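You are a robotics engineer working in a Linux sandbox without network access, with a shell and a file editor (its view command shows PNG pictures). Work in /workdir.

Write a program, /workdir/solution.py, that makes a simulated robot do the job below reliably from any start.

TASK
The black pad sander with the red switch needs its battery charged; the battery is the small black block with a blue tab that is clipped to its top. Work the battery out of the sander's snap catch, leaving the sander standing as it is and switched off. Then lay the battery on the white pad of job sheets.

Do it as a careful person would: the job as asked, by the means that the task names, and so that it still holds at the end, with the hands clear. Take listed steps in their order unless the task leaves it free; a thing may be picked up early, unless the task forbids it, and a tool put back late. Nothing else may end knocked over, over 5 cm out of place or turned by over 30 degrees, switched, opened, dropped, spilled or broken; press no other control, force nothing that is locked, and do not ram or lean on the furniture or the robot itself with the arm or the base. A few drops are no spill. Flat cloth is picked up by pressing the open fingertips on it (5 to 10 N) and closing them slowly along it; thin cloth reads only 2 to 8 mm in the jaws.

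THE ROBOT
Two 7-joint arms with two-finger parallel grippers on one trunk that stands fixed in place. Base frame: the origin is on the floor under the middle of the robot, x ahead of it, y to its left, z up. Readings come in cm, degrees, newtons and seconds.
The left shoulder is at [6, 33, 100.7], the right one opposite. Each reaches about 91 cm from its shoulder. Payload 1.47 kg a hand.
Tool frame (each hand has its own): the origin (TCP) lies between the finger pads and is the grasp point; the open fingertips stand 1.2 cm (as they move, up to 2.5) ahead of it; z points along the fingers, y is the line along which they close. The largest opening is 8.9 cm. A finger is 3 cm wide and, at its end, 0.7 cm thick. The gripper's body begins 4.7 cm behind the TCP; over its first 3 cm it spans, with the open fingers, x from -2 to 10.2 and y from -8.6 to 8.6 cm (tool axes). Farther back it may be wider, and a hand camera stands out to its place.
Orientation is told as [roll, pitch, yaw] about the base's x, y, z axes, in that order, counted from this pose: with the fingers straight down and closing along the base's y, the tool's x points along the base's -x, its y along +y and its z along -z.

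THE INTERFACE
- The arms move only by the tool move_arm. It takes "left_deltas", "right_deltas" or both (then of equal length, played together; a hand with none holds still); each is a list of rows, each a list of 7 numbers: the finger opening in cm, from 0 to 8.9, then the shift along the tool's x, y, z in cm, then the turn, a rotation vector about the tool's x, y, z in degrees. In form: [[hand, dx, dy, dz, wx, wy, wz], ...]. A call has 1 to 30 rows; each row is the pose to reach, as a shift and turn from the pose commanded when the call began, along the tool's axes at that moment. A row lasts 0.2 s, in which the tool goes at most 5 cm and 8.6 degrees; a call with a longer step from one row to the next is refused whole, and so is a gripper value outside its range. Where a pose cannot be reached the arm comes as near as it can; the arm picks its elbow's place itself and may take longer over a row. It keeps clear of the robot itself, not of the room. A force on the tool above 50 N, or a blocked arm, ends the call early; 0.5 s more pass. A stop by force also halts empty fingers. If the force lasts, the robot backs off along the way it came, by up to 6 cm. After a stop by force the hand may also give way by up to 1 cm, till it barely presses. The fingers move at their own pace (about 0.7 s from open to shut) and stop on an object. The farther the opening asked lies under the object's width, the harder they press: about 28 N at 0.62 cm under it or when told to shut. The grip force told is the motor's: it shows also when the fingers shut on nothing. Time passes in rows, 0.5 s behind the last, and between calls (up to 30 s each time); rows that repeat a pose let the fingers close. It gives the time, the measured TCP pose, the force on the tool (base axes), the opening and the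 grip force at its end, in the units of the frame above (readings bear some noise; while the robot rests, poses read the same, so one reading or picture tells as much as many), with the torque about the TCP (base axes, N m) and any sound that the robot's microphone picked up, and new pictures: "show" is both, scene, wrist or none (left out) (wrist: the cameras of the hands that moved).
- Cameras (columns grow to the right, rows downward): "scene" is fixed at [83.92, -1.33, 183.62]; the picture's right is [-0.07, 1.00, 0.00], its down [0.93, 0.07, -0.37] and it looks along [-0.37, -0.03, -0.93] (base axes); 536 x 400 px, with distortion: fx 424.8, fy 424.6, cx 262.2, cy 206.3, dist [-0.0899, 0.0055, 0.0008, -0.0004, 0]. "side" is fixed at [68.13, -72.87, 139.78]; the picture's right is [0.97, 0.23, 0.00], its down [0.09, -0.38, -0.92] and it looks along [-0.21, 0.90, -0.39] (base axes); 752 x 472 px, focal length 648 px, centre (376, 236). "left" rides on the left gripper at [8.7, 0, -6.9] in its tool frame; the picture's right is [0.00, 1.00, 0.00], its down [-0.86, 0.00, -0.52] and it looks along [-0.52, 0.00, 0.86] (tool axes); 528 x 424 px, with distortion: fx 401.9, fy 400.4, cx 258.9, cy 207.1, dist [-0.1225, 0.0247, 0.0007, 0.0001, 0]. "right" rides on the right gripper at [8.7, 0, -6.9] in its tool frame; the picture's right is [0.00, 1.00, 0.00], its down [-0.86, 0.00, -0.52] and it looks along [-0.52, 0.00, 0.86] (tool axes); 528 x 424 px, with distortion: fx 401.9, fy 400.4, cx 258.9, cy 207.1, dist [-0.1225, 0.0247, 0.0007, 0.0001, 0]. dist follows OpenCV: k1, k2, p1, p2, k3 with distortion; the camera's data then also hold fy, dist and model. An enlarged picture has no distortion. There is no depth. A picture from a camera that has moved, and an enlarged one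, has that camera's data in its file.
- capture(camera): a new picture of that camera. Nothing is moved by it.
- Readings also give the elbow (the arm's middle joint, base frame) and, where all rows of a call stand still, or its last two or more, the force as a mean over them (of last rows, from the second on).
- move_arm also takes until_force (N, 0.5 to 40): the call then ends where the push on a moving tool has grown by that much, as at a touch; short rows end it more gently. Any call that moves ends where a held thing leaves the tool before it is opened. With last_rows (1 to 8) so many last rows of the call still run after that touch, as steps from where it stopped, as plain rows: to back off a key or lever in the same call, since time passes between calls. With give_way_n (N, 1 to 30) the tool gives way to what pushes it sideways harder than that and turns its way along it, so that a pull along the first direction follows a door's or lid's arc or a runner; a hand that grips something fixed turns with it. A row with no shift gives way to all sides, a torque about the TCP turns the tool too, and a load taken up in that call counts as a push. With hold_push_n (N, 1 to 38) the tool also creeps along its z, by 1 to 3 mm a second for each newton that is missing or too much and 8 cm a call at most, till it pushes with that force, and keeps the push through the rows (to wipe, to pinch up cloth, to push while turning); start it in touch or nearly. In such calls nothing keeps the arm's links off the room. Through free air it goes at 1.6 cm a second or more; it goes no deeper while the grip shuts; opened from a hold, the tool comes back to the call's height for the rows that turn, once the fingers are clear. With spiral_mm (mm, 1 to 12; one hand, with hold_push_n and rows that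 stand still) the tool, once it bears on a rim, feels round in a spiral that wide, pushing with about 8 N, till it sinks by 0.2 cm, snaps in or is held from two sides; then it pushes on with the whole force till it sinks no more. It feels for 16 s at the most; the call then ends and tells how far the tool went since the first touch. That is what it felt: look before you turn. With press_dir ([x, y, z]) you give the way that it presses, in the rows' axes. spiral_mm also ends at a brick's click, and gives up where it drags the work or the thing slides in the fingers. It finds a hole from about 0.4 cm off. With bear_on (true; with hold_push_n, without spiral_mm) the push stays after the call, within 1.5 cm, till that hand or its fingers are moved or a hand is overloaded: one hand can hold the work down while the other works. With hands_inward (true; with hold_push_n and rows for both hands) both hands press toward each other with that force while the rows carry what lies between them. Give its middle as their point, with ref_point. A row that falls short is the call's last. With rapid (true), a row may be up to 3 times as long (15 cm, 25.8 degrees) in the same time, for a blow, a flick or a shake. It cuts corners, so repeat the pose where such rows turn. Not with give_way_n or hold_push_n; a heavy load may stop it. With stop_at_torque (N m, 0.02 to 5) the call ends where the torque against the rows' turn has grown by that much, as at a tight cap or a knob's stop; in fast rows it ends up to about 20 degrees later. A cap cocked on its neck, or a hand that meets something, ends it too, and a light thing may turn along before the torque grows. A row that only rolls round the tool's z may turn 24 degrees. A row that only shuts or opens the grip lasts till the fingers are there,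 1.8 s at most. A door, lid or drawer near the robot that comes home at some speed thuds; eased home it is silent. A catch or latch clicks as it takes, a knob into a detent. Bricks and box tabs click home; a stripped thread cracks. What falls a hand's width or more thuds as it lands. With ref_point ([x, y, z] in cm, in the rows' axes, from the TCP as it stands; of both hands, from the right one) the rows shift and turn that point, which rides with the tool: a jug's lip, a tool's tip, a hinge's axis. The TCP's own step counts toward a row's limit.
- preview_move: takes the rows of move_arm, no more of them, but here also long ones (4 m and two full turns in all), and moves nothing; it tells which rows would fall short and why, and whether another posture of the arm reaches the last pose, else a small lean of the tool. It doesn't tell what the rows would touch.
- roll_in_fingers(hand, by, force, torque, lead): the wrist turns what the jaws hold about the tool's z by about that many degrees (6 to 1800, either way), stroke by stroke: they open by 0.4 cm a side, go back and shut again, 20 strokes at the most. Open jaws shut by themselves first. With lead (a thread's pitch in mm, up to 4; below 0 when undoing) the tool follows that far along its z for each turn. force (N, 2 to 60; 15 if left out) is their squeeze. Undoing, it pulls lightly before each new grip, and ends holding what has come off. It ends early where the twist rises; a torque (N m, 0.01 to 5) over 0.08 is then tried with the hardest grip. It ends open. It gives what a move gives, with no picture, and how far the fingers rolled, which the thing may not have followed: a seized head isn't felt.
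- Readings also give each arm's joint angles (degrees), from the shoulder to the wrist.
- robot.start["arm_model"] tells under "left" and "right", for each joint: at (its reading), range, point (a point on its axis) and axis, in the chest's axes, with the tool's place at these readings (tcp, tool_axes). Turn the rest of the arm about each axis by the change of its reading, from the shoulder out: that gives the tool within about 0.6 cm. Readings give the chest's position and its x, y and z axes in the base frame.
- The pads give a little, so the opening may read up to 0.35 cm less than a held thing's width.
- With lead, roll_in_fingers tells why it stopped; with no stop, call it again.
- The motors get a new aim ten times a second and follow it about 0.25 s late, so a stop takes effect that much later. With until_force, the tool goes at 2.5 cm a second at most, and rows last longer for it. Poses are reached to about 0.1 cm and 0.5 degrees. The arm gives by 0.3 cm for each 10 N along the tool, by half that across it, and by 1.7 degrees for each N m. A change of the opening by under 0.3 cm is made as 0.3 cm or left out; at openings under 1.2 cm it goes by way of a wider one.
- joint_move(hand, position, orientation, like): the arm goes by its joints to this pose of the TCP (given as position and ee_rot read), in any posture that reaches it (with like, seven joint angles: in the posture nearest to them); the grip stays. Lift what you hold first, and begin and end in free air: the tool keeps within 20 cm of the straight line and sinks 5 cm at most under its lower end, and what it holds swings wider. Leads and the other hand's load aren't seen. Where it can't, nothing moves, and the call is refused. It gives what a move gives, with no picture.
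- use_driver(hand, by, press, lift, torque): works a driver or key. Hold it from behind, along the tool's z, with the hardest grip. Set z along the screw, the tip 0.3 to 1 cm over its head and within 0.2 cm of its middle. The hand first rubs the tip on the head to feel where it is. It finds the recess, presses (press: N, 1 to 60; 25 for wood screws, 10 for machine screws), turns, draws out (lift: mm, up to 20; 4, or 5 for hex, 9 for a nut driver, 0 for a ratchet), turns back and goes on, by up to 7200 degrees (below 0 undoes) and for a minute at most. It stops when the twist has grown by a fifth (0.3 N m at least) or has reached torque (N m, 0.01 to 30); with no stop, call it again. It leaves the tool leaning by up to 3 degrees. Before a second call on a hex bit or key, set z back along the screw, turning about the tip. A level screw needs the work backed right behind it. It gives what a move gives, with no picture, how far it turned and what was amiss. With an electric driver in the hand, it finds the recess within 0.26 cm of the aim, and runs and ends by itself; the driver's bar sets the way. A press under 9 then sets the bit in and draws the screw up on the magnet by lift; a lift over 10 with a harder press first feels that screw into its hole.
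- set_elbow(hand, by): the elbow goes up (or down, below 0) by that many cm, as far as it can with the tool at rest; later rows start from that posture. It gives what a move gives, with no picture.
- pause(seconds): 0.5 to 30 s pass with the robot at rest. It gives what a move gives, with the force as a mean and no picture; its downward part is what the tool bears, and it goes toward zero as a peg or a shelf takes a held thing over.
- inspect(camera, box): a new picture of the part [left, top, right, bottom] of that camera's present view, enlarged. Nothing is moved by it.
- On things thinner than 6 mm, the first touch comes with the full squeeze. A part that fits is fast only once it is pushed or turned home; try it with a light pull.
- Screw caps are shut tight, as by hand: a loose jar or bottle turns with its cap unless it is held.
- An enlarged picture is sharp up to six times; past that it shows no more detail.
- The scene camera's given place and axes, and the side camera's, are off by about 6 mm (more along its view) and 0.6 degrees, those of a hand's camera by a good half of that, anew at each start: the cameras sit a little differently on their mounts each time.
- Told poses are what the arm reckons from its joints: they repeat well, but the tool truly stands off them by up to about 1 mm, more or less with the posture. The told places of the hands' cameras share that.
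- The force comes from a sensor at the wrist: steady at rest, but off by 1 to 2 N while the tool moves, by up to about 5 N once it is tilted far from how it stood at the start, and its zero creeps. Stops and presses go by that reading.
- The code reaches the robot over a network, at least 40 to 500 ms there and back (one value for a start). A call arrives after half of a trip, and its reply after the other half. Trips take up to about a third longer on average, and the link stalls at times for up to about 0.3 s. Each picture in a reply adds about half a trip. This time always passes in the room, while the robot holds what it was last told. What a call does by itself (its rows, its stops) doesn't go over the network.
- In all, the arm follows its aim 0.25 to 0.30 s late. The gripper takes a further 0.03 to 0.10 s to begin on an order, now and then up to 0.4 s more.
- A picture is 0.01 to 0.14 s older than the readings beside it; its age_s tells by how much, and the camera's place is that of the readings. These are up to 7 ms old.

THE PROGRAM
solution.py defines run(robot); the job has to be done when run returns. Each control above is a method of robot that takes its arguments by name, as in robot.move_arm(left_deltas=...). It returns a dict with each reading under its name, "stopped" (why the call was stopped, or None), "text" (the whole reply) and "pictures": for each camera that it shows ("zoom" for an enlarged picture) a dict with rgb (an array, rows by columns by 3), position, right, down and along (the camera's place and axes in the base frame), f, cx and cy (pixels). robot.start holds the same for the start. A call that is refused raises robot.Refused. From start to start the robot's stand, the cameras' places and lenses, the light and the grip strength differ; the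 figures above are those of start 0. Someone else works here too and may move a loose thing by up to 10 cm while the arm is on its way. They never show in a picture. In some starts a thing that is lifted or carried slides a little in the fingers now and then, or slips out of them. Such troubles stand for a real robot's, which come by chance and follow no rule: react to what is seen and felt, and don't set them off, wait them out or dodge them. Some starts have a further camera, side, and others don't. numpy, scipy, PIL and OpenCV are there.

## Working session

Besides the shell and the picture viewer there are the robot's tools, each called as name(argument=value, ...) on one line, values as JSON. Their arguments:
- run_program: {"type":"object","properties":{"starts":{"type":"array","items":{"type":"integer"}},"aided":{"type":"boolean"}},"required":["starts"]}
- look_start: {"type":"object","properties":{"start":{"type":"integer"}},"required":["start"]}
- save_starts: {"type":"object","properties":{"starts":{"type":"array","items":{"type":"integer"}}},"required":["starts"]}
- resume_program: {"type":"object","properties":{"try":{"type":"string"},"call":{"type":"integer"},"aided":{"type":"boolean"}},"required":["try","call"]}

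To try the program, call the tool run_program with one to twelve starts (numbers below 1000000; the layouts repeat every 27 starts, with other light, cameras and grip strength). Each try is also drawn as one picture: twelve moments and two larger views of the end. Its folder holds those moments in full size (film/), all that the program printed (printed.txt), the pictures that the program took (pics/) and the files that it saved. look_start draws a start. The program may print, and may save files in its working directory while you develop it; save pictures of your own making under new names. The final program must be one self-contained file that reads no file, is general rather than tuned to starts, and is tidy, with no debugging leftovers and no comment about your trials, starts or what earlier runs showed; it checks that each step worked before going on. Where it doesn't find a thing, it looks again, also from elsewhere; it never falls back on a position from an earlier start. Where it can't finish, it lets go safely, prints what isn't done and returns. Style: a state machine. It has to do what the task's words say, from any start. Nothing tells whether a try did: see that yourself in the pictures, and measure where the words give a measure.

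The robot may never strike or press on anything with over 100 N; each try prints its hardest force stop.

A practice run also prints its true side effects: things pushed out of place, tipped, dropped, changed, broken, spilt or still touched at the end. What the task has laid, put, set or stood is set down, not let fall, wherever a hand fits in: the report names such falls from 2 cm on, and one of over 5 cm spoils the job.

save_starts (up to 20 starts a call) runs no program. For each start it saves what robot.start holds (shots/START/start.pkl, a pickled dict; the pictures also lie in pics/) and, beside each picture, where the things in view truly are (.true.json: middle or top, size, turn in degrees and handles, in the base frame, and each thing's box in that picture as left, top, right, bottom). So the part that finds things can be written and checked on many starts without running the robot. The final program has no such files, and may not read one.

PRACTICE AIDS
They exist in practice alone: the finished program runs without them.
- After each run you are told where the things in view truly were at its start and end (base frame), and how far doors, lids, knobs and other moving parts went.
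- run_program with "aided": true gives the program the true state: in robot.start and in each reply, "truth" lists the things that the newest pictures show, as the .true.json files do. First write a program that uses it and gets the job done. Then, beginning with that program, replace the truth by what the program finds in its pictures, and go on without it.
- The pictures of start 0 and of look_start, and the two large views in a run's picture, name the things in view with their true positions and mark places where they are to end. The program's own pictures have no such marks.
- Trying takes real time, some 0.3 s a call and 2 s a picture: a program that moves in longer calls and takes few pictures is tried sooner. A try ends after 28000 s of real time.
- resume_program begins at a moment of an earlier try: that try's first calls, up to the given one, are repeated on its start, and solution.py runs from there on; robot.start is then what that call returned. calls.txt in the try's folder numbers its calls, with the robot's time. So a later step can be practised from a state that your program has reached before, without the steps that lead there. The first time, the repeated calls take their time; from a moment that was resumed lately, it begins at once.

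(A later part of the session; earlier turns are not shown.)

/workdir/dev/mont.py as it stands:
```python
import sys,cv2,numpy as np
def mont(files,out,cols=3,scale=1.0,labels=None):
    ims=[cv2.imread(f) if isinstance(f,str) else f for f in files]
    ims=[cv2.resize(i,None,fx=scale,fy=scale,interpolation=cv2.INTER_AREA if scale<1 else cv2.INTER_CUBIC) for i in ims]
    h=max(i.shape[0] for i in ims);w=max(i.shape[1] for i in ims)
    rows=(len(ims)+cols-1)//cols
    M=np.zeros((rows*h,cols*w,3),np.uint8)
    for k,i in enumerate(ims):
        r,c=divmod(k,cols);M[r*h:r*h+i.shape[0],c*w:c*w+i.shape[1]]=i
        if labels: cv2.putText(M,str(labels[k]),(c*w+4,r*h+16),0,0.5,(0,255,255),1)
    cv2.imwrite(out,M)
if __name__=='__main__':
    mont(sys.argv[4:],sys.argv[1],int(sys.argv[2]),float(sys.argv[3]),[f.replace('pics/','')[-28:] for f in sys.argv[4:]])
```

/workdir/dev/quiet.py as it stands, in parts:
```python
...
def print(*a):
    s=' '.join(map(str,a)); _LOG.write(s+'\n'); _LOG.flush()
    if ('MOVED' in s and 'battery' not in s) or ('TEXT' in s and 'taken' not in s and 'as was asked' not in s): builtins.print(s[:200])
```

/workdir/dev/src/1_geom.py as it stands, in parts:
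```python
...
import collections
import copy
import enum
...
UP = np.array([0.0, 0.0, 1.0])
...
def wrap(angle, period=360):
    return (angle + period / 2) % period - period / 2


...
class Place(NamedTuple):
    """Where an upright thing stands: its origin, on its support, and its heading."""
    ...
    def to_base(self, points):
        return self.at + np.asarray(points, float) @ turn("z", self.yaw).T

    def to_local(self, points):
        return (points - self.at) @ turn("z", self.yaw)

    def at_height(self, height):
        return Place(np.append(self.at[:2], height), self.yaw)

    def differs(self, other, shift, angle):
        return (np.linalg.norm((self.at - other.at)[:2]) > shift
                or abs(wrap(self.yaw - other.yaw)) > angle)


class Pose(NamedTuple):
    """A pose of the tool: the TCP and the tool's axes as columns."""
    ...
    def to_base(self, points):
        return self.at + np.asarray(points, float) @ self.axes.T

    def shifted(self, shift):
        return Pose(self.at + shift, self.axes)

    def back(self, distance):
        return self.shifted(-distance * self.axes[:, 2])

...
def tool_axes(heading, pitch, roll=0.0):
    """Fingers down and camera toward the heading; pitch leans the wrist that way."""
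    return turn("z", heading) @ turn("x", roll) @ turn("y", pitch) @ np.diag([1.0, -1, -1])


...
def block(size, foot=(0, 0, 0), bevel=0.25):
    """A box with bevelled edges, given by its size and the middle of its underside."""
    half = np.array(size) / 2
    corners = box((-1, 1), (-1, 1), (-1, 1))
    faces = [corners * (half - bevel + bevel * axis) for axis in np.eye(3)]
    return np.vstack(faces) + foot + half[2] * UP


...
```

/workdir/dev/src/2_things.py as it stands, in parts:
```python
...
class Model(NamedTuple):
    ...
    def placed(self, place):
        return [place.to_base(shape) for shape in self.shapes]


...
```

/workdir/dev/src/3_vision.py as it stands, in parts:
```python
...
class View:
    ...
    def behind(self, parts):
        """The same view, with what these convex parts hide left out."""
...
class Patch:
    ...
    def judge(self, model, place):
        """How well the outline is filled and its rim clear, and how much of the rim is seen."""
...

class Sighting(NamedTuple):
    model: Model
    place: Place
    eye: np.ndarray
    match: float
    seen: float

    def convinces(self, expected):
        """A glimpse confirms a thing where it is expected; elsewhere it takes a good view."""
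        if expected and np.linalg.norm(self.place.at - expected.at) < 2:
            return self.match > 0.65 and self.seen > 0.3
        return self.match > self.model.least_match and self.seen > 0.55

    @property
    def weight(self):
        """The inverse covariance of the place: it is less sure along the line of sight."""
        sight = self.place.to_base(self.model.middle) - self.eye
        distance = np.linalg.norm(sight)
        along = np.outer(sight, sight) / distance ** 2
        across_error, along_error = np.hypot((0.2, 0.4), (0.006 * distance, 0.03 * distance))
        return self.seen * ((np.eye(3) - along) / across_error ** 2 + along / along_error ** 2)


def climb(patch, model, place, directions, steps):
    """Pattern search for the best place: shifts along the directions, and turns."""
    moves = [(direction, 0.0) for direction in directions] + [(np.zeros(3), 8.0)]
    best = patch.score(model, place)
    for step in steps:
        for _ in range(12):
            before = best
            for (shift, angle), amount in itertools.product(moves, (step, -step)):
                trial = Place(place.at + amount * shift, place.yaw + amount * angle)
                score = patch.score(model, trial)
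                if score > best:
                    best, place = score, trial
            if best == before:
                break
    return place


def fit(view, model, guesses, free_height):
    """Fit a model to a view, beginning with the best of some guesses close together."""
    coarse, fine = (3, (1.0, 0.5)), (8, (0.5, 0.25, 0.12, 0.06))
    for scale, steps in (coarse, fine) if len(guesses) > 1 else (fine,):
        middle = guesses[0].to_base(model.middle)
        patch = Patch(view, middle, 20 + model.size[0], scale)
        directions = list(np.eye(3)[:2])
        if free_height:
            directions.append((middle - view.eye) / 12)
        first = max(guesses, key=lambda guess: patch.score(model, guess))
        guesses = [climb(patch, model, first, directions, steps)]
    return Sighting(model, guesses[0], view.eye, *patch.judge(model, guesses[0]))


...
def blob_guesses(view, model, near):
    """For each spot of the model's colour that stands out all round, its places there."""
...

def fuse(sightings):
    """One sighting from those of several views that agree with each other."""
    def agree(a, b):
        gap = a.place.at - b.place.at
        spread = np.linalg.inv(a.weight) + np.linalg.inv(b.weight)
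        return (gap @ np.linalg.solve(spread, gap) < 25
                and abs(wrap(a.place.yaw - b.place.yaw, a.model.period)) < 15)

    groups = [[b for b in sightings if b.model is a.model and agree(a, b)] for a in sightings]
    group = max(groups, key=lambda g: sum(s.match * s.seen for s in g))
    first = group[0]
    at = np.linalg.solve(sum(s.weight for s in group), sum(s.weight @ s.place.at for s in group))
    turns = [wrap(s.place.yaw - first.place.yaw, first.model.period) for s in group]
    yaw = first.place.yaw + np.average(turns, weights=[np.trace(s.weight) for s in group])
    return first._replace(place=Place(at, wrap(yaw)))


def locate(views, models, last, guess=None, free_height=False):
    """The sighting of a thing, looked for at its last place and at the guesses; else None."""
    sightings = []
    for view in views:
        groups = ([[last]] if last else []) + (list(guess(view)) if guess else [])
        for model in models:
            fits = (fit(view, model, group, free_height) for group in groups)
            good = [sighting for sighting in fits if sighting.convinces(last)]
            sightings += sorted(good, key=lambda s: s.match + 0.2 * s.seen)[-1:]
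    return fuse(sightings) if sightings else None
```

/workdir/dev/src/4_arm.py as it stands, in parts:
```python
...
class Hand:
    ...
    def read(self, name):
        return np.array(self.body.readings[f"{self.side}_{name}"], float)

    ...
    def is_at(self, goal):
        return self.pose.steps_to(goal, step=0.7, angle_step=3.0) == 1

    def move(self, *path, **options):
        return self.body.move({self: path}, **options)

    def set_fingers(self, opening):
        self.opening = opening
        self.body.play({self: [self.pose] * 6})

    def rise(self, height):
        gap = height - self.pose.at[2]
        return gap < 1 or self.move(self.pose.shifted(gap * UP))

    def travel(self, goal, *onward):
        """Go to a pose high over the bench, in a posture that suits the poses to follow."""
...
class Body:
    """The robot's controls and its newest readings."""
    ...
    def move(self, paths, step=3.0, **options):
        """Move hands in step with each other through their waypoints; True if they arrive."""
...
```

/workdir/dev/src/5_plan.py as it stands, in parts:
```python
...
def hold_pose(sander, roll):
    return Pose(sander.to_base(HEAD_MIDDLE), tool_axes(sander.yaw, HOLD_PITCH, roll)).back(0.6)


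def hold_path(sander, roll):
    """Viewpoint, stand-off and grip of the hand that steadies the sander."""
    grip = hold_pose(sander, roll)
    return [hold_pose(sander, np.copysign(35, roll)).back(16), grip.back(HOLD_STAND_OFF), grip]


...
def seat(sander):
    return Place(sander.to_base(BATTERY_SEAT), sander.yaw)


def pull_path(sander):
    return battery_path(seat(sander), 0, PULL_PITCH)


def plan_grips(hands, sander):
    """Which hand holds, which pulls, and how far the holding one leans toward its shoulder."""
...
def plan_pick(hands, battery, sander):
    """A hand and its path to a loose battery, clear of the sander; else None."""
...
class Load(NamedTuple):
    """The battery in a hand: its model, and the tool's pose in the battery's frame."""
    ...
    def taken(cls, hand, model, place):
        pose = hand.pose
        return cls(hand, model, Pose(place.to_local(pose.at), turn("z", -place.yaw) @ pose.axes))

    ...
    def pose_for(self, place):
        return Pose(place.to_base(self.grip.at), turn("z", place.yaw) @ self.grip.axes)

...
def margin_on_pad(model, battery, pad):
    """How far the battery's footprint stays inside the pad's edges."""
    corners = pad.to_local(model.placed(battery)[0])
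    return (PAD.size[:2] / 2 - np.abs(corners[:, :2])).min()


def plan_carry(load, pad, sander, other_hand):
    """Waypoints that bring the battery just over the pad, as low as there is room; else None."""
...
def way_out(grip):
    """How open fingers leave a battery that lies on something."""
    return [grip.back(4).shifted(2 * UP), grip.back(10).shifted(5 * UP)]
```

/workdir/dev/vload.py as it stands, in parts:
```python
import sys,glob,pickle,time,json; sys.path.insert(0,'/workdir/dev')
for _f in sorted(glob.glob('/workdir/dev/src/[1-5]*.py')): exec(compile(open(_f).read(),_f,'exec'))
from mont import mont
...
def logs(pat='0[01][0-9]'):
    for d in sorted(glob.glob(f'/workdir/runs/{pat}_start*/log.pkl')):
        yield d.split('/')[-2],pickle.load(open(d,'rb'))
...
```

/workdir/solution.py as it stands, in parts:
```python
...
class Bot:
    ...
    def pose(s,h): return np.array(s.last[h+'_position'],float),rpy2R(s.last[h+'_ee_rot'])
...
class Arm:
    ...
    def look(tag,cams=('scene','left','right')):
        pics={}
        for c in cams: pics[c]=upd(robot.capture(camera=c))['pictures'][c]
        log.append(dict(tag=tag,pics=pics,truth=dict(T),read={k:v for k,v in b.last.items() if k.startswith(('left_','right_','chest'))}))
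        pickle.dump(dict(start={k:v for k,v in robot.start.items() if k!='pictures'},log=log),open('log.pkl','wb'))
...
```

```bash
cd /workdir && ls runs/010_start101; cut -c1-230 runs/010_start101/trace.txt | head -40; for d in runs/010_*; do grep -h "^left go" $d/trace.txt | tail -4 | head -2 | sed -e 's/.*-> //' -e 's/J .*//' | cut -c1-130 | tr '\n' '|' | sed -e 's/\[[-0-9., ]*\] F/F/g' -e 's/stop[^|]*|/|/g'; echo; done
```

```text
calls.txt
film
film.png
log.pkl
pics
printed.txt
solution.py
trace.txt
plan 6 [ 46.  29. -47.  66.  32.  95.  50.] [ 60. -14. -20. 136.  21.   2. -28.]
[48.4, -21.7, -10.7, 134.5, 13.2, 12.6, -20.0] [67.0, -17.3, -54.1, 107.6, 15.7, 59.6, 47.7]
   TEXT ['taken']
   TEXT ['taken']
   TEXT ['taken']
plan 6 [ 46.  29. -47.  66.  32.  95.  50.] [ 60. -14. -20. 136.  21.   2. -28.]
right go [ 60.51 -12.26 109.44] [ -6.1  -9.9 136.1] -> [ 60.52 -12.36 109.45] [-6.0, -9.9, 135.8] F [-0.7, -0.3, 0.2] w 8.87 stop None J [51.5, 32.6, -58.0, 65.2, 38.7, 97.9, 47.0]
left go [ 50.25  -0.75 109.56] [  0.  55. 135.] -> [ 50.24  -0.78 109.57] [0.2, 55.1, 135.2] F [0.5, 0.4, 0.2] w 8.87 stop None J [59.7, -14.1, -19.5, 136.3, 22.8, 2.4, -29.0]
   TEXT ['taken']
   TEXT ['taken']
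   TEXT ['taken']
right go [ 60.16 -10.89 102.59] [ -6.1  -9.9 136.1] -> [ 60.15 -10.84 102.59] [-6.1, -9.9, 135.9] F [-0.2, -0.2, 0.5] w 8.87 stop None J [58.2, 31.4, -57.5, 79.3, 37.7, 85.9, 45.3]
right go [ 60.15 -10.84 102.59] [ -6.1  -9.9 136.1] -> [ 60.14 -10.88 102.62] [-6.1, -9.9, 136.3] F [-0.5, -0.3, 0.7] w 7.31 stop None J [58.1, 31.4, -57.4, 79.1, 37.6, 86.1, 44.9]
   TEXT ['taken']
   TEXT ['taken']
left go [ 55.46  -5.86 104.4 ] [  0.  55. 135.] -> [ 55.51  -5.85 104.43] [0.2, 55.2, 135.2] F [0.6, 0.2, 0.0] w 8.87 stop None J [81.6, 7.4, -39.1, 117.8, 76.5, 4.7, -73.8]
   TEXT ['taken']
left go [ 55.51  -5.85 104.43] [  0.  55. 135.] -> [ 55.44  -5.94 104.43] [-0.2, 54.7, 134.7] F [-0.5, 0.4, 1.5] w 6.21 stop None J [82.0, 7.4, -39.4, 118.1, 73.8, 4.6, -71.3]
   TEXT ['taken']
   MOVED 26.1 sander battery [55.6, -6.1, 103.4] [55.6, -6.0, 105.9] -45.0 0
   TEXT ['heard: pop']
left go [ 55.44  -5.94 106.93] [  0.  55. 135.] -> [ 55.5   -5.86 106.9 ] [0.2, 55.0, 135.1] F [0.4, -0.2, -1.9] w 6.21 stop None J [84.5, 4.4, -42.4, 119.2, 59.5, 4.8, -58.5]
   TEXT ['taken']
   TEXT ['taken']
   MOVED 28.0 sander battery [55.6, -6.0, 105.9] [64.8, 1.8, 105.0] -45.0 0
left go [ 64.69   1.92 105.9 ] [  0.  55. 135.] -> [ 64.65   1.88 105.95] [0.1, 55.1, 134.9] F [0.1, -0.2, -1.6] w 6.21 stop None J [71.4, 14.3, -47.6, 108.5, 77.6, 23.3, -79.4]
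right go [ 60.05 -10.82 102.66] [ -6.1  -9.9 136.1] -> [ 60.09 -10.89 102.57] [-5.9, -10.1, 136.2] F [0.2, -0.3, -0.5] w 8.87 stop None J [57.9, 31.5, -57.2, 79.0, 37.6, 86.3, 45.1]
right go [ 60.51 -12.26 109.44] [ -6.1  -9.9 136.1] -> [ 60.49 -12.26 109.43] [-6.2, -9.7, 136.2] F [-0.4, -0.5, -0.1] w 8.87 stop None J [51.8, 32.2, -57.7, 65.7, 38.2, 97.4, 46.7]
right go [ 55.74 -19.25 115.49] [-35.4  -8.2 140.8] -> [ 55.75 -19.26 115.53] [-35.5, -8.2, 140.4] F [-0.7, -0.7, 0.0] w 8.87 stop None J [73.6, -20.8, -58.2, 108.0, 10.3, 58.5, 51.9]
   MOVED 34.5 sander battery [64.8, 1.8, 104.9] [70.6, 4.4, 97.5] -45.0 0
left go [70.52  4.48 98.5 ] [  0.  55. 135.] -> [70.47  4.53 98.49] [0.2, 55.0, 135.1] F [0.4, 0.1, -1.7] w 6.21 stop None J [57.2, 29.0, -42.3, 100.5, 94.6, 32.3, -93.5]
   TEXT ['taken']
   TEXT ['taken']
   TEXT ['taken']
   MOVED 38.2 sander battery [70.6, 4.4, 97.5] [70.8, 4.4, 94.5] -45.0 0
   TEXT ["stopped in row 13 (left hand): the force on the tool changed by as much as was asked; the commanded pose now lies on the row's line, as far along as the tool got"]
left go [70.52  4.48 94.5 ] [  0.  55. 135.] -> [70.61  4.52 95.49] [-0.2, 55.0, 134.9] F [0.4, -0.2, 0.0] w 6.21 stop stopped in row 13 (left hand): the force on the tool changed by as much as was asked; the commanded pose now li
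left go [70.61  4.52 95.49] [  0.  55. 135.] -> [70.61  4.52 95.49] [-0.2, 55.0, 134.9] F [0.3, 0.0, -0.1] w 8.84 stop None J [56.9, 32.3, -42.3, 100.7, 100.7, 33.1, -98.5]
left go [ 64.73  10.27 106.24] [  0.  55. 135.] -> [ 64.64  10.21 106.22] [-0.2, 55.0, 134.9] F [0.3, -0.2, 0.5] w 8.84 stop None J [65.7, 5.9, -48.5, 114.9, 73.5, 26.2, -84.7]
   TEXT ['taken']
[70.47  4.53 98.49] F [0.4, 0.1, -1.7] w 6.21 |[70.61  4.52 95.49] F [0.4, -0.2, 0.0] w 6.21 |
[74.05  8.05 98.48] F [0.3, -0.5, -2.0] w 6.21 |[74.05  7.96 96.31] F [0.8, -0.6, -0.5] w 6.21 |
[73.99  8.   98.49] F [-0.9, 0.3, -2.7] w 6.21 |[74.09  7.99 95.5 ] F [-1.0, 0.6, -0.7] w 6.21 |
[70.52  4.53 98.48] F [-0.3, -0.5, -1.4] w 6.2 |[70.56  4.48 95.86] F [0.0, -0.6, 0.4] w 6.2 |
[74.03  8.04 98.52] F [0.4, -0.1, -2.0] w 6.19 |[74.01  7.97 95.47] F [0.6, -0.3, -0.1] w 6.19 |
[77.61  4.42 98.52] F [-0.8, 0.4, -0.6] w 6.22 |[77.63  4.45 95.51] F [-0.4, 0.9, 1.5] w 6.22 |
[70.57  4.54 98.49] F [0.1, 0.2, -2.0] w 6.22 |[70.55  4.43 95.45] F [0.0, 0.4, 0.1] w 6.22 |
[70.57  4.59 98.43] F [0.5, 0.1, -1.3] w 6.2 |[70.54  4.45 95.47] F [0.7, -0.1, 0.3] w 6.2 |
[70.5   4.35 98.43] F [-0.6, 2.2, -1.8] w 6.22 |[70.52  4.47 95.55] F [-0.3, 2.2, 0.1] w 6.22 |
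[70.55  4.39 98.45] F [-0.4, -0.4, -1.2] w 6.2 |[70.55  4.48 95.51] F [-0.3, -0.5, 0.6] w 6.2 |
[70.54  4.38 98.47] F [0.2, 0.1, -1.9] w 6.2 |[70.51  4.48 95.42] F [0.3, -0.2, 0.1] w 6.2 |
[70.53  4.54 98.54] F [0.4, 0.3, -2.6] w 6.2 |[70.56  4.42 95.54] F [0.4, 0.5, -0.5] w 6.2 |
```

```bash
cd /workdir/dev && python3 - <<'E'
from vload import *
for n,L in logs():
    o=[]
    for e in L['log']:
        if e['tag'] in('gripped','pulled','over'):
            t=e['truth']['sander battery']; o.append(f"{np.array(t['centre'])-e['read']['left_position']} t{t['tilt']}")
    t=L['log'][-1]['truth']; d=np.array(t['sander battery']['centre'])-t['pad of job sheets']['centre']
    if abs(float(o[-1].split(']')[0].split()[-1])+1)>.2 or not o[-1].endswith('t0'): print(n,*o,d)
E
```

```text
009_start10 [ 0.04 -0.11 -0.98] t0 [ 0.11 -0.07 -0.99] t0 [ 0.12 -0.13 -0.99] t1 [-0.1  0.1  2.1]
009_start13 [ 0.06 -0.05 -1.09] t0 [ 0.05 -0.1  -1.03] t0 [ 0.1  -0.04 -1.12] t1 [-0.1  0.1  2.1]
010_start1010 [ 0.13 -0.07 -1.06] t0 [ 0.1  -0.02 -1.11] t0 [ 0.15 -0.05 -1.48] t7 [0.  0.1 2.1]
010_start1212 [ 0.24 -0.15 -0.99] t0 [ 0.15 -0.23 -0.93] t0 [ 0.18 -0.23 -1.18] t4 [0.1 0.  2.1]
010_start707 [ 0.15 -0.1  -1.02] t0 [ 0.16 -0.08 -1.01] t0 [ 0.15 -0.09 -0.95] t1 [0.  0.1 2.1]
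```

```bash
cd /workdir/dev && python3 - <<'E'
s=open('src/3_vision.py').read()
a=s.index('class Sighting'); b=s.index('def climb')
s=s[:a]+'''class Sighting(NamedTuple):
    model: Model
    place: Place
    weight: np.ndarray  # the inverse covariance of the place
    match: float
    seen: float

    def convinces(self, expected):
        """A glimpse confirms a thing where it is expected; elsewhere it takes a good view."""
        if expected and np.linalg.norm(self.place.at - expected.at) < 2:
            return self.match > 0.65 and self.seen > 0.3
        return self.match > self.model.least_match and self.seen > 0.55

    def agrees(self, other, sigmas):
        gap = self.place.at - other.place.at
        spread = np.linalg.inv(self.weight) + np.linalg.inv(other.weight)
        return (self.model is other.model and gap @ np.linalg.solve(spread, gap) < sigmas ** 2
                and abs(wrap(self.place.yaw - other.place.yaw, self.model.period)) < 15)


def sight_weight(sight):
    """A place is less sure the farther it is from the eye, and most so along the line of sight."""
    distance = np.linalg.norm(sight)
    along = np.outer(sight, sight) / distance ** 2
    across_error, along_error = np.hypot((0.2, 0.4), (0.006 * distance, 0.03 * distance))
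    return (np.eye(3) - along) / across_error ** 2 + along / along_error ** 2


'''+s[b:]
s=s.replace('''    return Sighting(model, guesses[0], view.eye, *patch.judge(model, guesses[0]))
''','''    match, seen = patch.judge(model, guesses[0])
    return Sighting(model, guesses[0], seen * sight_weight(middle - view.eye), match, seen)
''')
a=s.index('def fuse'); b=s.index('def locate')
s=s[:a]+'''def fuse(sightings):
    """One sighting from the best group of those that agree with each other."""
    groups = [[b for b in sightings if a.agrees(b, sigmas=5)] for a in sightings]
    group = max(groups, key=lambda members: sum(s.match * s.seen for s in members))
    first = group[0]
    weight = sum(s.weight for s in group)
    at = np.linalg.solve(weight, sum(s.weight @ s.place.at for s in group))
    turns = [wrap(s.place.yaw - first.place.yaw, first.model.period) for s in group]
    yaw = first.place.yaw + np.average(turns, weights=[np.trace(s.weight) for s in group])
    return first._replace(place=Place(at, wrap(yaw)), weight=weight)


'''+s[b:]
open('src/3_vision.py','w').write(s)
E
cat > src/6_job.py <<'E'
# ---------------------------------------------------------------- the job

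PULL_HEIGHT = 4.0
PULL_FORCE = 35
TOUCH_FORCE = 6
LANDING_FORCE = 4
MOST_VISITS = 8


class State(enum.Enum):
    FIND = "find the sander and the pad"
    APPROACH = "bring the hands near the sander"
    ALIGN = "line the hands up with the sander"
    HOLD = "take hold of the sander"
    GRIP = "grip the battery"
    PULL = "pull the battery out of the catch"
    CARRY = "carry the battery to the pad"
    AIM = "see the pad under the battery"
    LAY = "set the battery down"
    CHECK = "find where the battery lies"
    PICK = "pick the battery up again"
    DONE = "finish"


class Stuck(Exception):
    """The present step can't be done."""


class Job:
    """The state machine: each state's method does its step, checks it and names the next."""

    def __init__(self, robot):
        self.body = Body(robot)
        self.sander = None      # its Place
        self.pad = None         # its surest Sighting
        self.battery = None     # its Sighting while it lies loose
        self.load = None        # the battery while a hand has it
        self.seated = True      # the battery is on the sander
        self.holder = self.puller = self.roll = self.idle_force = None

    def run(self):
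        state, visits = State.FIND, collections.Counter()
        try:
            while state is not State.DONE:
                visits[state] += 1
                if visits[state] > MOST_VISITS:
                    raise Stuck("too many tries")
                print(f"{self.body.readings['time_s']:6.1f} s  {state.value}")
                state = getattr(self, state.name.lower())()
            print("Done: the battery lies on the pad.")
        except (Stuck, self.body.robot.Refused) as reason:
            print(f"NOT DONE: the battery isn't known to lie on the pad; "
                  f"could not {state.value} ({reason}).")
        self.clear_hands()

    # ------------------------------------------------------------ seeing

    @property
    def bench(self):
        return self.sander.at[2]

    @property
    def pad_place(self):
        return self.pad.place.at_height(self.bench)

    def see_sander(self, views):
        """Find the sander with its battery, and with it the height of the bench."""
        sighting = locate(views, [SANDER], self.sander, switch_guesses, free_height=True)
        if sighting:
            self.sander = sighting.place
        return bool(sighting)

    def see_pad(self, views):
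        hidden = (SANDER if self.seated else BARE_SANDER).placed(self.sander)
        if self.load or self.battery:
            hidden.append(self.with_shadow(self.load or self.battery))
        sighting = locate([view.behind(hidden) for view in views], [PAD],
                          self.pad and self.pad_place,
                          lambda view: blob_guesses(view, PAD, self.sander.at))
        if sighting and not (self.pad and sighting.agrees(self.pad, sigmas=3.5)
                             and np.trace(sighting.weight) < np.trace(self.pad.weight)):
            self.pad = sighting
        return bool(sighting)

    def with_shadow(self, battery):
        """The battery's body and the shade that it casts round its foot."""
        shade = block(battery.model.size * (1, 1, 0) + (3, 3, 1))
        return np.vstack([*battery.model.placed(battery.place),
                          battery.place.at_height(self.bench).to_base(shade)])

    def see_battery(self, views):
        """Find the battery lying loose, or else back on the sander."""
        sander = locate(views, [BARE_SANDER, SANDER], self.sander, switch_guesses, True)
        if sander:
            self.sander = sander.place.at_height(self.bench)
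        near = self.sander.at + PAD.size[2] / 2 * UP
        views = [view.behind(SANDER.placed(self.sander)) for view in views]
        self.battery = locate(views, LOOSE_BATTERIES, None,
                              lambda view: blob_guesses(view, LOOSE_BATTERIES[0], near))
        self.seated = bool(not self.battery and sander and sander.model is SANDER)
        return bool(self.battery or self.seated)

    def search(self, *seers):
        """Look with all cameras, and as long as something is missed, again from elsewhere."""
        for swing in (None, 0, 30, -30):
            for hand in self.body.hands if swing is not None else ():
                if hand.holds:
                    hand.rise(self.bench + SANDER_SIZE[2])
                else:
                    hand.travel(Pose(hand.home.at + (8, 0, 4), tool_axes(180 + swing, 15)))
            views = self.body.look()
            if all(see(views) for see in seers):
                return
        raise Stuck("nothing like it is seen from any viewpoint")

    def glance_at_sander(self):
        """The sander's place as the pulling hand sees it, if it is about where it was."""
        sighting = locate(self.body.look([self.puller.side]), [SANDER], self.sander)
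        return sighting and sighting.place.at_height(self.bench)

    # ------------------------------------------------------------ shared motions

    def back_off(self, hand, distance):
        """Open the fingers and draw them back along their own direction."""
        if hand.opening < OPEN:
            hand.set_fingers(OPEN)
        hand.move(hand.pose.back(distance), step=2)

    def release_sander(self):
        """Let go of the sander, if it is held, and go back to where the camera sees all."""
        if self.holder and self.holder.opening == 0:
            self.back_off(self.holder, HOLD_STAND_OFF)
            self.holder.move(hold_path(self.sander, self.roll)[0])

    def set_down(self, lowest):
        """Lower the battery till something takes its weight; False if nothing does."""
        hand = self.load.hand
        goal = self.load.pose_for(self.load.place.at_height(lowest))
        hanging = hand.read("force")[2]
        for _ in range(3):
            hand.move(goal, step=0.3, until_force=LANDING_FORCE)
            if not hand.holds or not self.body.stopped:
                return False
            if hand.read("force")[2] - hanging > 1.0:
                break
        return True

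    def release_battery(self):
        """Open the hand that had the battery and take it out of the way."""
        hand, self.load = self.load.hand, None
        hand.set_fingers(OPEN)
        hand.move(*way_out(hand.pose), step=2)

    def lose_battery(self):
        print("The battery has left the fingers.")
        self.release_battery()
        self.release_sander()
        return State.CHECK

    def clear_hands(self):
        """Put down and let go of whatever is held, and lift both hands."""
        with contextlib.suppress(self.body.robot.Refused):
            if self.load:
                self.set_down(self.bench - 2)
                self.release_battery()
            self.release_sander()
            for hand in self.body.hands:
                hand.rise(hand.home.at[2])

    # ------------------------------------------------------------ states

    def find(self):
        self.search(self.see_sander, self.see_pad)
        return State.APPROACH

    def approach(self):
        grips = plan_grips(self.body.hands, self.sander)
        if grips is None:
            return State.FIND
        self.holder, self.puller, self.roll = grips
        for hand, path in ((self.holder, hold_path(self.sander, self.roll)),
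                           (self.puller, pull_path(self.sander))):
            hand.opening = OPEN
            if not hand.travel(*path):
                return State.FIND
        self.search(self.see_sander, self.see_pad)
        at_viewpoint = self.puller.is_at(path[0])
        return State.ALIGN if at_viewpoint else State.APPROACH

    def align(self):
        aim = self.sander
        grips = plan_grips(self.body.hands, aim)
        if grips is None or grips[0] is not self.holder:
            return State.APPROACH
        self.roll = grips[2]
        if not self.body.move({self.holder: [hold_path(aim, self.roll)[1]],
                               self.puller: [pull_path(aim)[1]]}):
            return State.APPROACH
        if not self.see_sander(self.body.look([self.holder.side, self.puller.side])):
            return State.FIND
        return State.ALIGN if self.sander.differs(aim, 1.2, 5) else State.HOLD

    def hold(self):
        grip = hold_pose(self.sander, self.roll)
        if self.holder.move(grip.back(6), grip, step=1, until_force=TOUCH_FORCE):
            place = self.glance_at_sander()
            if place and not place.differs(self.sander, 1.2, 8):
                self.holder.set_fingers(0)
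                if abs(self.holder.width - HEAD_WIDTH) < 0.7:
                    return State.GRIP
        self.back_off(self.holder, HOLD_STAND_OFF)
        return State.ALIGN

    def grip(self):
        self.sander = self.glance_at_sander() or self.sander
        self.idle_force = self.puller.read("force")
        grip = pull_path(self.sander)[2]
        if self.puller.move(grip.back(7), grip, step=1, until_force=TOUCH_FORCE):
            self.puller.set_fingers(0)
            if abs(self.puller.width - BATTERY_SIZE[1]) < 0.5:
                self.load = Load.taken(self.puller, LOOSE_BATTERIES[0], seat(self.sander))
                return State.PULL
        self.back_off(self.puller, PULL_STAND_OFF)
        self.release_sander()
        return State.ALIGN

    def pull(self):
        seated = self.puller.pose
        lifted = self.puller.move(seated.shifted(PULL_HEIGHT * UP), step=0.25,
                                  until_force=PULL_FORCE)
        if not self.puller.holds:
            return self.lose_battery()
        if lifted and np.linalg.norm(self.puller.read("force") - self.idle_force) < 6:
            self.seated = False
            return State.CARRY
        self.puller.move(seated, step=0.3, until_force=PULL_FORCE)
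        self.release_battery()
        self.release_sander()
        return State.ALIGN

    def carry(self):
        hand = self.load.hand
        other = next(other for other in self.body.hands if other is not hand)
        route = plan_carry(self.load, self.pad_place, self.sander, other)
        if route is None:
            self.release_sander()
            other.rise(other.home.at[2])
            self.search(self.see_pad)
            return State.CARRY
        arrived = hand.move(*route, step=2.5)
        if not hand.holds:
            return self.lose_battery()
        self.release_sander()
        return State.AIM if arrived else State.CARRY

    def aim(self):
        aimed_at = self.pad_place
        self.search(self.see_pad)
        if not self.load.hand.holds:
            return self.lose_battery()
        return State.CARRY if self.pad_place.differs(aimed_at, 1.0, 180) else State.LAY

    def lay(self):
        load = self.load
        top = self.bench + PAD.size[2]
        hover = load.pose_for(load.place.at_height(top + HOVER))
        if not load.hand.is_at(hover):
            load.hand.move(hover, step=2)
        landed = load.hand.holds and self.set_down(top - 2)
        if not load.hand.holds:
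            return self.lose_battery()
        if not landed:
            load.hand.move(hover)
            return State.AIM
        self.release_battery()
        return State.CHECK

    def check(self):
        self.search(self.see_battery, self.see_pad)
        if self.seated:
            return State.APPROACH
        margin = margin_on_pad(self.battery.model, self.battery.place, self.pad_place)
        return State.DONE if margin > 0 else State.PICK

    def pick(self):
        battery = self.resting_place()
        plan = plan_pick(self.body.hands, battery, self.sander)
        if plan is None:
            raise Stuck("no hand can get at it")
        hand, (above, stand_off, grip) = plan
        if not (hand.travel(above, stand_off, grip) and hand.move(stand_off)):
            return State.CHECK
        if not self.see_battery(self.body.look()) or not self.battery:
            return State.CHECK
        if np.linalg.norm(self.resting_place().at - battery.at) > 1.0:
            return State.PICK
        if hand.move(grip, step=1, until_force=TOUCH_FORCE):
            hand.set_fingers(0)
            if hand.holds:
                self.load, self.battery = Load.taken(hand, self.battery.model, battery), None
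                hand.move(hand.pose.shifted(HOVER * UP), step=1)
                return State.CARRY if hand.holds else self.lose_battery()
        self.back_off(hand, PULL_STAND_OFF)
        return State.CHECK

    def resting_place(self):
        """The loose battery's place, at the height of what it lies on."""
        place = self.battery.place
        on_pad = (np.abs(self.pad_place.to_local(place.at)[:2]) < PAD.size[:2] / 2 + 2).all()
        return place.at_height(self.bench + on_pad * PAD.size[2])


def run(robot):
    Job(robot).run()
E
sed -i 's/^import copy/import contextlib\nimport copy/' src/1_geom.py
sed -i "s#src/\[1-5\]#src/[1-6]#" vload.py
cat > build.sh <<'E'
#!/bin/bash
# build.sh [extra dev files...]
cd /workdir
cat dev/src/[1-6]*.py > solution.py
for f in "$@"; do cat dev/$f >> solution.py; done
python3 -m py_compile solution.py && wc -l solution.py
E
chmod +x build.sh; ./build.sh; sed -n 1,30p ../solution.py; python3 -m pyflakes ../solution.py 2>&1 | head
```

```text
1068 solution.py
"""Take the battery off the pad sander and lay it on the pad of job sheets.

One hand steadies the sander by its head, the other pulls the battery straight up
out of the catch and sets it down.  Things are found by fitting outline models to
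the pictures.  Lengths are in cm, angles in degrees, forces in newtons.
"""
import collections
import contextlib
import copy
import enum
import itertools
from typing import NamedTuple

import cv2
import numpy as np
from scipy.spatial import ConvexHull, cKDTree
from scipy.spatial.transform import Rotation

# ---------------------------------------------------------------- geometry

UP = np.array([0.0, 0.0, 1.0])
DOWN_POSE = np.diag([-1.0, 1.0, -1.0])


def turn(axis, degrees):
    c, s = np.cos(np.radians(degrees)), np.sin(np.radians(degrees))
    return np.array({"x": [[1, 0, 0], [0, c, -s], [0, s, c]],
                     "y": [[c, 0, s], [0, 1, 0], [-s, 0, c]],
                     "z": [[c, -s, 0], [s, c, 0], [0, 0, 1]]}[axis])
python3.13: No module named pyflakes
```

```bash
cd /workdir/dev && cat > harness.py <<'E'


# ======== dev harness
import pickle, time, builtins, traceback
np.set_printoptions(precision=2,suppress=True,linewidth=200)
class Spy:
    def __init__(s,robot):
        s._r=robot; s.start=robot.start; s.Refused=robot.Refused; s.T={}; s.log=[]; s.f=open('trace.txt','w'); s.note(robot.start); s.job=None
    def note(s,o):
        for t in o.get('truth',[]): s.T[t['name']]=t
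    def __getattr__(s,name):
        def f(**kw):
            try: o=getattr(s._r,name)(**kw)
            except s.Refused as e:
                print('REFUSED',name,e); raise
            s.note(o)
            ex=[l for l in o['text'].split('\n') if not l.startswith(('left_','right_','time_s','chest','left joints','right joints','taken'))]
            if name=='capture':
                s.log.append(dict(cam=kw['camera'],pic=o['pictures'][kw['camera']],truth=dict(s.T),read={k:v for k,v in s.job.body.readings.items() if k.startswith(('left_','right_','time'))}))
            else:
                hs=[h for h in('left','right') if h+'_deltas' in kw or kw.get('hand')==h]
                builtins.print('     ',name,o.get('time_s'),*[f"{h} {o[h+'_position']} {o[h+'_ee_rot']} F{o[h+'_force']} w{o[h+'_gripper_width']} J{np.round(o[h+'_joint angles'])}" for h in hs],[e[:110] for e in ex],file=s.f,flush=True)
            return o
        return f
def tp(t): return Place(np.array([*t['centre'][:2],t['foot_top_z'][0]]),t['yaw'])
HOOKS={}
def run(robot):
    global print
    spy=Spy(robot); job=spy.job=Job(spy); seq=[]
    def pr(*a):
        builtins.print(*a,file=spy.f,flush=True)
        if not str(a[0]).strip()[0].isdigit(): seq.append(' '.join(map(str,a)))
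    print=pr
    for st in State:
        if st is State.DONE: continue
        def mk(st,m):
            def g():
                seq.append(st.name)
                h=HOOKS.pop(st.name,None)
                if h: h(job,spy)
                t0=time.process_time(); r=m(); T=spy.T; o=f'   cpu {time.process_time()-t0:.1f}'
                if 'pad sander' in T and job.sander: P=tp(T['pad sander']); o+=f'  S{P.to_local(job.sander.at)} {wrap(job.sander.yaw-P.yaw):.1f}'
                if 'pad of job sheets' in T and job.pad: P=tp(T['pad of job sheets']); o+=f'  P{P.to_local(job.pad_place.at)} {wrap(job.pad.place.yaw-P.yaw,180):.1f}'
                if 'sander battery' in T and job.battery: P=T['sander battery']; o+=f"  B{job.battery.place.at[:2]-P['centre'][:2]} {wrap(job.battery.place.yaw-P['yaw'],90):.1f} {job.battery.model.size} tilt {P['tilt']}"
                builtins.print(o,file=spy.f,flush=True)
                return r
            return g
        setattr(job,st.name.lower(),mk(st,getattr(job,st.name.lower())))
    try: job.run()
    except Exception: seq.append(traceback.format_exc())
    pickle.dump(dict(start={k:v for k,v in robot.start.items() if k!='pictures'},log=spy.log),open('views.pkl','wb'))
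    builtins.print(' '.join(seq),job.body.readings['time_s'])
E
./build.sh harness.py
```

```text
1120 solution.py
```

run_program(starts=[0,1,2], aided=true)

```text
start 0: the program ran to its end; ended at 61 s after 37 calls; force stops 0; side effects: none; picture: runs/011_start0/film.png
truly, at the start (base frame, cm): pad sander middle [66.0, -9.5, 98.1], turned -45.0 degrees; sander battery middle [62.7, -6.1, 103.4], turned -45.0 degrees; pad of job sheets middle [77.8, 4.3, 92.4], turned -135.0 degrees; sander switch middle [66.8, -10.2, 104.6], slid to 0.0 (shut 0.0, open 1.0)
truly, at the end (base frame, cm): pad sander middle [66.1, -9.3, 98.1], turned -45.0 degrees; sander battery middle [77.7, 4.2, 94.5], turned -44.0 degrees; pad of job sheets middle [77.8, 4.3, 92.4], turned -135.0 degrees; sander switch middle [66.8, -10.0, 104.6], slid to 0.0 (shut 0.0, open 1.0)
truly, parts that move: sander switch slides from 0 (shut) to 10 (open) mm: 0 at the start, 0 to 0 on the way, 0 at the end
FIND APPROACH ALIGN HOLD GRIP PULL CARRY AIM LAY CHECK Done: the battery lies on the pad. 60.6

start 1: the program ran to its end; ended at 66 s after 37 calls; force stops 0; side effects: none; picture: runs/011_start1/film.png
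truly, at the start (base frame, cm): pad sander middle [62.5, -5.9, 98.1], turned -45.0 degrees; sander battery middle [59.1, -2.5, 103.4], turned -45.0 degrees; pad of job sheets middle [74.2, 7.8, 92.4], turned -135.0 degrees; sander switch middle [63.2, -6.6, 104.6], slid to 0.0 (shut 0.0, open 1.0)
truly, at the end (base frame, cm): pad sander middle [62.5, -5.8, 98.1], turned -45.0 degrees; sander battery middle [74.1, 8.1, 94.5], turned -45.0 degrees; pad of job sheets middle [74.2, 7.8, 92.4], turned -135.0 degrees; sander switch middle [63.2, -6.5, 104.6], slid to 0.0 (shut 0.0, open 1.0)
truly, parts that move: sander switch slides from 0 (shut) to 10 (open) mm: 0 at the start, 0 to 0 on the way, 0 at the end
FIND APPROACH ALIGN HOLD GRIP PULL CARRY AIM LAY CHECK Done: the battery lies on the pad. 65.5

start 2: the program ran to its end; ended at 59 s after 37 calls; force stops 0; side effects: none; picture: runs/011_start2/film.png
truly, at the start (base frame, cm): pad sander middle [59.0, -9.5, 98.1], turned -45.0 degrees; sander battery middle [55.6, -6.1, 103.4], turned -45.0 degrees; pad of job sheets middle [70.7, 4.3, 92.4], turned -135.0 degrees; sander switch middle [59.7, -10.2, 104.6], slid to 0.0 (shut 0.0, open 1.0)
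truly, at the end (base frame, cm): pad sander middle [59.1, -9.3, 98.1], turned -44.0 degrees; sander battery middle [70.3, 4.5, 94.5], turned -45.0 degrees; pad of job sheets middle [70.7, 4.3, 92.4], turned -135.0 degrees; sander switch middle [59.8, -10.0, 104.6], slid to 0.0 (shut 0.0, open 1.0)
truly, parts that move: sander switch slides from 0 (shut) to 10 (open) mm: 0 at the start, 0 to 0 on the way, 0 at the end
FIND APPROACH ALIGN HOLD GRIP PULL CARRY AIM LAY CHECK Done: the battery lies on the pad. 59.1
```

```bash
cd /workdir && cut -c1-260 runs/011_start0/trace.txt; grep -h cpu runs/011_start[12]/trace.txt
```

```text
   0.0 s  find the sander and the pad
   cpu 1.7  S[0.05 0.16 0.1 ] 0.8  P[-0.08 -0.27  0.1 ] 0.5
   0.0 s  bring the hands near the sander
      joint_move 7.3 right [62.82, -19.43, 115.42] [-35.4, -8.1, 141.4] F[-0.4, 0.1, -0.8] w8.88 J[10.  6. -8. 90. 34. 69. 35.] []
      joint_move 10.2 left [55.62, 0.88, 115.35] [0.1, 55.0, 135.7] F[0.8, -1.3, 2.0] w8.88 J[ 37. -10.  -4. 122.  33.  16. -39.] []
   cpu 1.8  S[0.09 0.13 0.25] 0.2  P[ 0.02 -0.03  0.25] -0.0
  10.2 s  line the hands up with the sander
      move_arm 15.0 left [57.43, -0.77, 109.88] [-0.1, 55.0, 135.5] F[1.0, -1.2, 1.5] w8.88 J[ 41.  -2.  -5. 121.  48.   9. -53.] right [67.27, -12.55, 109.7] [-10.1, -10.0, 137.0] F[-0.7, -0.7, 0.8] w8.88 J[16. 41. -6. 38. 18. 98. 58.] []
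   cpu 0.6  S[0.12 0.09 0.36] 1.0  P[ 0.02 -0.03  0.36] -0.0
  15.0 s  take hold of the sander
      move_arm 19.6 right [67.29, -10.91, 102.91] [-10.2, -10.0, 137.5] F[0.1, -0.2, 0.2] w8.88 J[19. 35. -7. 60. 18. 83. 55.] []
      move_arm 22.2 right [67.3, -10.99, 102.9] [-9.9, -9.8, 137.7] F[1.0, 0.6, 0.1] w7.45 J[19. 35. -7. 59. 18. 83. 55.] []
   cpu 0.1  S[ 0.12 -0.05  0.36] -0.0  P[ 0.02 -0.03  0.36] -0.0
  22.2 s  grip the battery
      move_arm 26.9 left [62.63, -5.99, 104.78] [-0.1, 54.9, 136.8] F[1.0, -1.5, 2.9] w8.88 J[ 39.  15.  -1. 108.  57.   5. -59.] []
      move_arm 29.2 left [62.62, -6.04, 104.78] [-0.1, 54.9, 136.5] F[-2.6, -0.2, 2.1] w6.19 J[ 39.  15.  -1. 107.  57.   5. -60.] []
   cpu 0.1  S[0.09 0.17 0.36] 0.9  P[ 0.02 -0.03  0.36] -0.0
  29.2 s  pull the battery out of the catch
      move_arm 33.2 left [62.63, -5.97, 108.82] [-0.1, 54.9, 136.6] F[0.4, -1.6, 0.5] w6.19 J[ 44.  12.  -7. 106.  44.   9. -47.] ['heard: pop']
   cpu 0.0  S[0.22 0.03 0.36] 0.9  P[ 0.02 -0.03  0.36] -0.0
  33.2 s  carry the battery to the pad
      move_arm 36.1 left [77.62, 4.36, 98.84] [-0.1, 54.9, 136.6] F[0.7, -1.1, -0.5] w6.19 J[ 22.  35.  -2.  84.  68.  20. -79.] []
      move_arm 38.3 right [67.31, -11.0, 102.89] [-10.2, -9.7, 137.5] F[-0.4, -0.5, 0.1] w8.88 J[19. 35. -7. 60. 18. 82. 55.] []
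      move_arm 39.9 right [67.37, -12.62, 109.66] [-10.2, -9.7, 137.6] F[0.0, 0.3, -0.5] w8.88 J[15. 41. -6. 38. 18. 98. 57.] []
      move_arm 41.6 right [63.14, -19.43, 115.7] [-35.4, -8.2, 142.7] F[0.5, -0.2, -0.2] w8.88 J[ 8.  7. -6. 88. 35. 70. 34.] []
   cpu 0.1  S[0.15 0.1  0.36] 1.9  P[ 0.02 -0.03  0.36] -0.0
  41.6 s  see the pad under the battery
   cpu 0.6  S[0.15 0.1  0.36] 1.9  P[ 0.02 -0.03  0.36] -0.0
  41.6 s  set the battery down
      move_arm 46.9 left [77.63, 4.31, 95.87] [-0.3, 55.0, 136.4] F[1.1, -1.4, 2.0] w6.19 J[ 20.  38.   1.  84.  72.  18. -85.] ['stopped in row 13 (left hand): the force on the tool changed by as much as was asked; the commanded pose now l']
      move_arm 49.5 left [77.63, 4.31, 95.87] [-0.3, 55.0, 136.5] F[0.8, -1.3, 2.2] w8.85 J[ 20.  38.   1.  84.  72.  18. -85.] []
      move_arm 52.0 left [71.63, 9.98, 106.56] [-0.3, 55.0, 136.5] F[0.7, -1.4, 1.8] w8.85 J[ 19.  16.  -3. 100.  63.  25. -76.] []
   cpu 0.0  S[0.15 0.1  0.36] 1.9  P[ 0.02 -0.03  0.36] -0.0
  52.0 s  find where the battery lies
   cpu 4.3  S[-0.22  0.21  0.36] 0.7  P[-0.07  0.02  0.36] -0.5  B[ 0.18 -0.06] 4.4 [5.  6.2 3.4] tilt 0
Done: the battery lies on the pad.
      move_arm 59.3 left [71.67, 9.97, 120.68] [-0.2, 54.8, 136.5] F[1.0, -1.5, 1.6] w8.85 J[ 21.  12.  -8.  86.  42.  38. -52.] []
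      move_arm 60.6 right [63.15, -19.53, 124.55] [-35.2, -8.2, 142.6] F[0.3, 0.1, 0.1] w8.88 J[ 6. 12. -7. 67. 34. 84. 42.] []
   cpu 1.4  S[-0.01 -0.25  0.15] 1.3  P[ 0.16 -0.19  0.15] 0.0
   cpu 1.4  S[0.07 0.02 0.22] 0.6  P[-0.17 -0.16  0.22] -0.0
   cpu 0.5  S[0.17 0.03 0.11] 0.3  P[-0.17 -0.16  0.11] -0.0
   cpu 0.1  S[ 0.1  -0.04  0.11] 0.3  P[-0.17 -0.16  0.11] -0.0
   cpu 0.1  S[ 0.1  -0.04  0.11] 0.3  P[-0.17 -0.16  0.11] -0.0
   cpu 0.0  S[ 0.24 -0.04  0.11] 0.3  P[-0.17 -0.16  0.11] -0.0
   cpu 0.1  S[ 0.24 -0.04  0.11] 0.3  P[-0.17 -0.16  0.11] -0.0
   cpu 0.7  S[ 0.24 -0.04  0.11] 0.3  P[-0.17 -0.16  0.11] -0.0
   cpu 0.0  S[ 0.24 -0.04  0.11] 0.3  P[-0.17 -0.16  0.11] -0.0
   cpu 3.9  S[-0.12  0.23  0.11] 1.1  P[-0.11 -0.12  0.11] -0.0  B[ 0.19 -0.09] 1.3 [5.  6.2 3.4] tilt 0
   cpu 1.3  S[-0.11 -0.11  0.07] 0.8  P[ 0.33 -0.45  0.07] 0.1
   cpu 1.7  S[ 0.14 -0.06  0.4 ] 0.3  P[0.13 0.02 0.4 ] -0.7
   cpu 0.7  S[ 0.32 -0.02  0.46] 0.9  P[0.13 0.02 0.46] -0.7
   cpu 0.1  S[ 0.32 -0.17  0.46] -0.1  P[0.13 0.02 0.46] -0.7
   cpu 0.1  S[ 0.37 -0.03  0.46] -0.1  P[0.13 0.02 0.46] -0.7
   cpu 0.0  S[ 0.44 -0.1   0.46] -0.1  P[0.13 0.02 0.46] -0.7
   cpu 0.1  S[ 0.44 -0.1   0.46] -0.1  P[0.13 0.02 0.46] -0.7
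   cpu 0.6  S[ 0.44 -0.1   0.46] -0.1  P[0.13 0.02 0.46] -0.7
   cpu 0.0  S[ 0.44 -0.1   0.46] -0.1  P[0.13 0.02 0.46] -0.7
   cpu 4.2  S[-0.41  0.26  0.46] 0.4  P[0.1  0.08 0.46] -0.4  B[ 0.15 -0.27] 3.2 [5.  6.2 3.4] tilt 0
```

View /workdir/runs/011_start0/film.png

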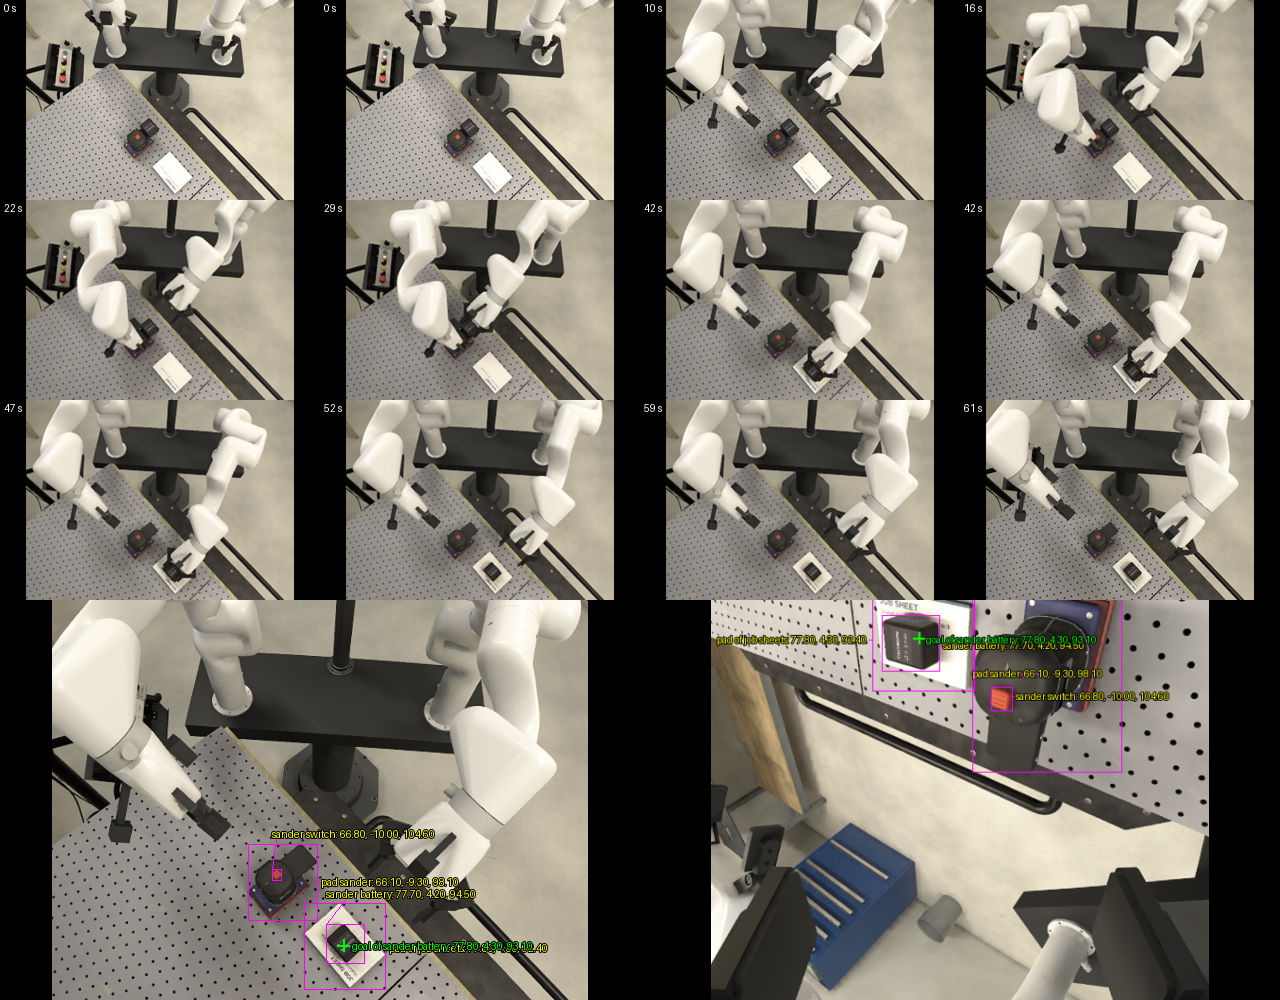

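```bash
cd /workdir && dev/build.sh && cp solution.py dev/sol_v1.py
```

```text
1068 solution.py
```

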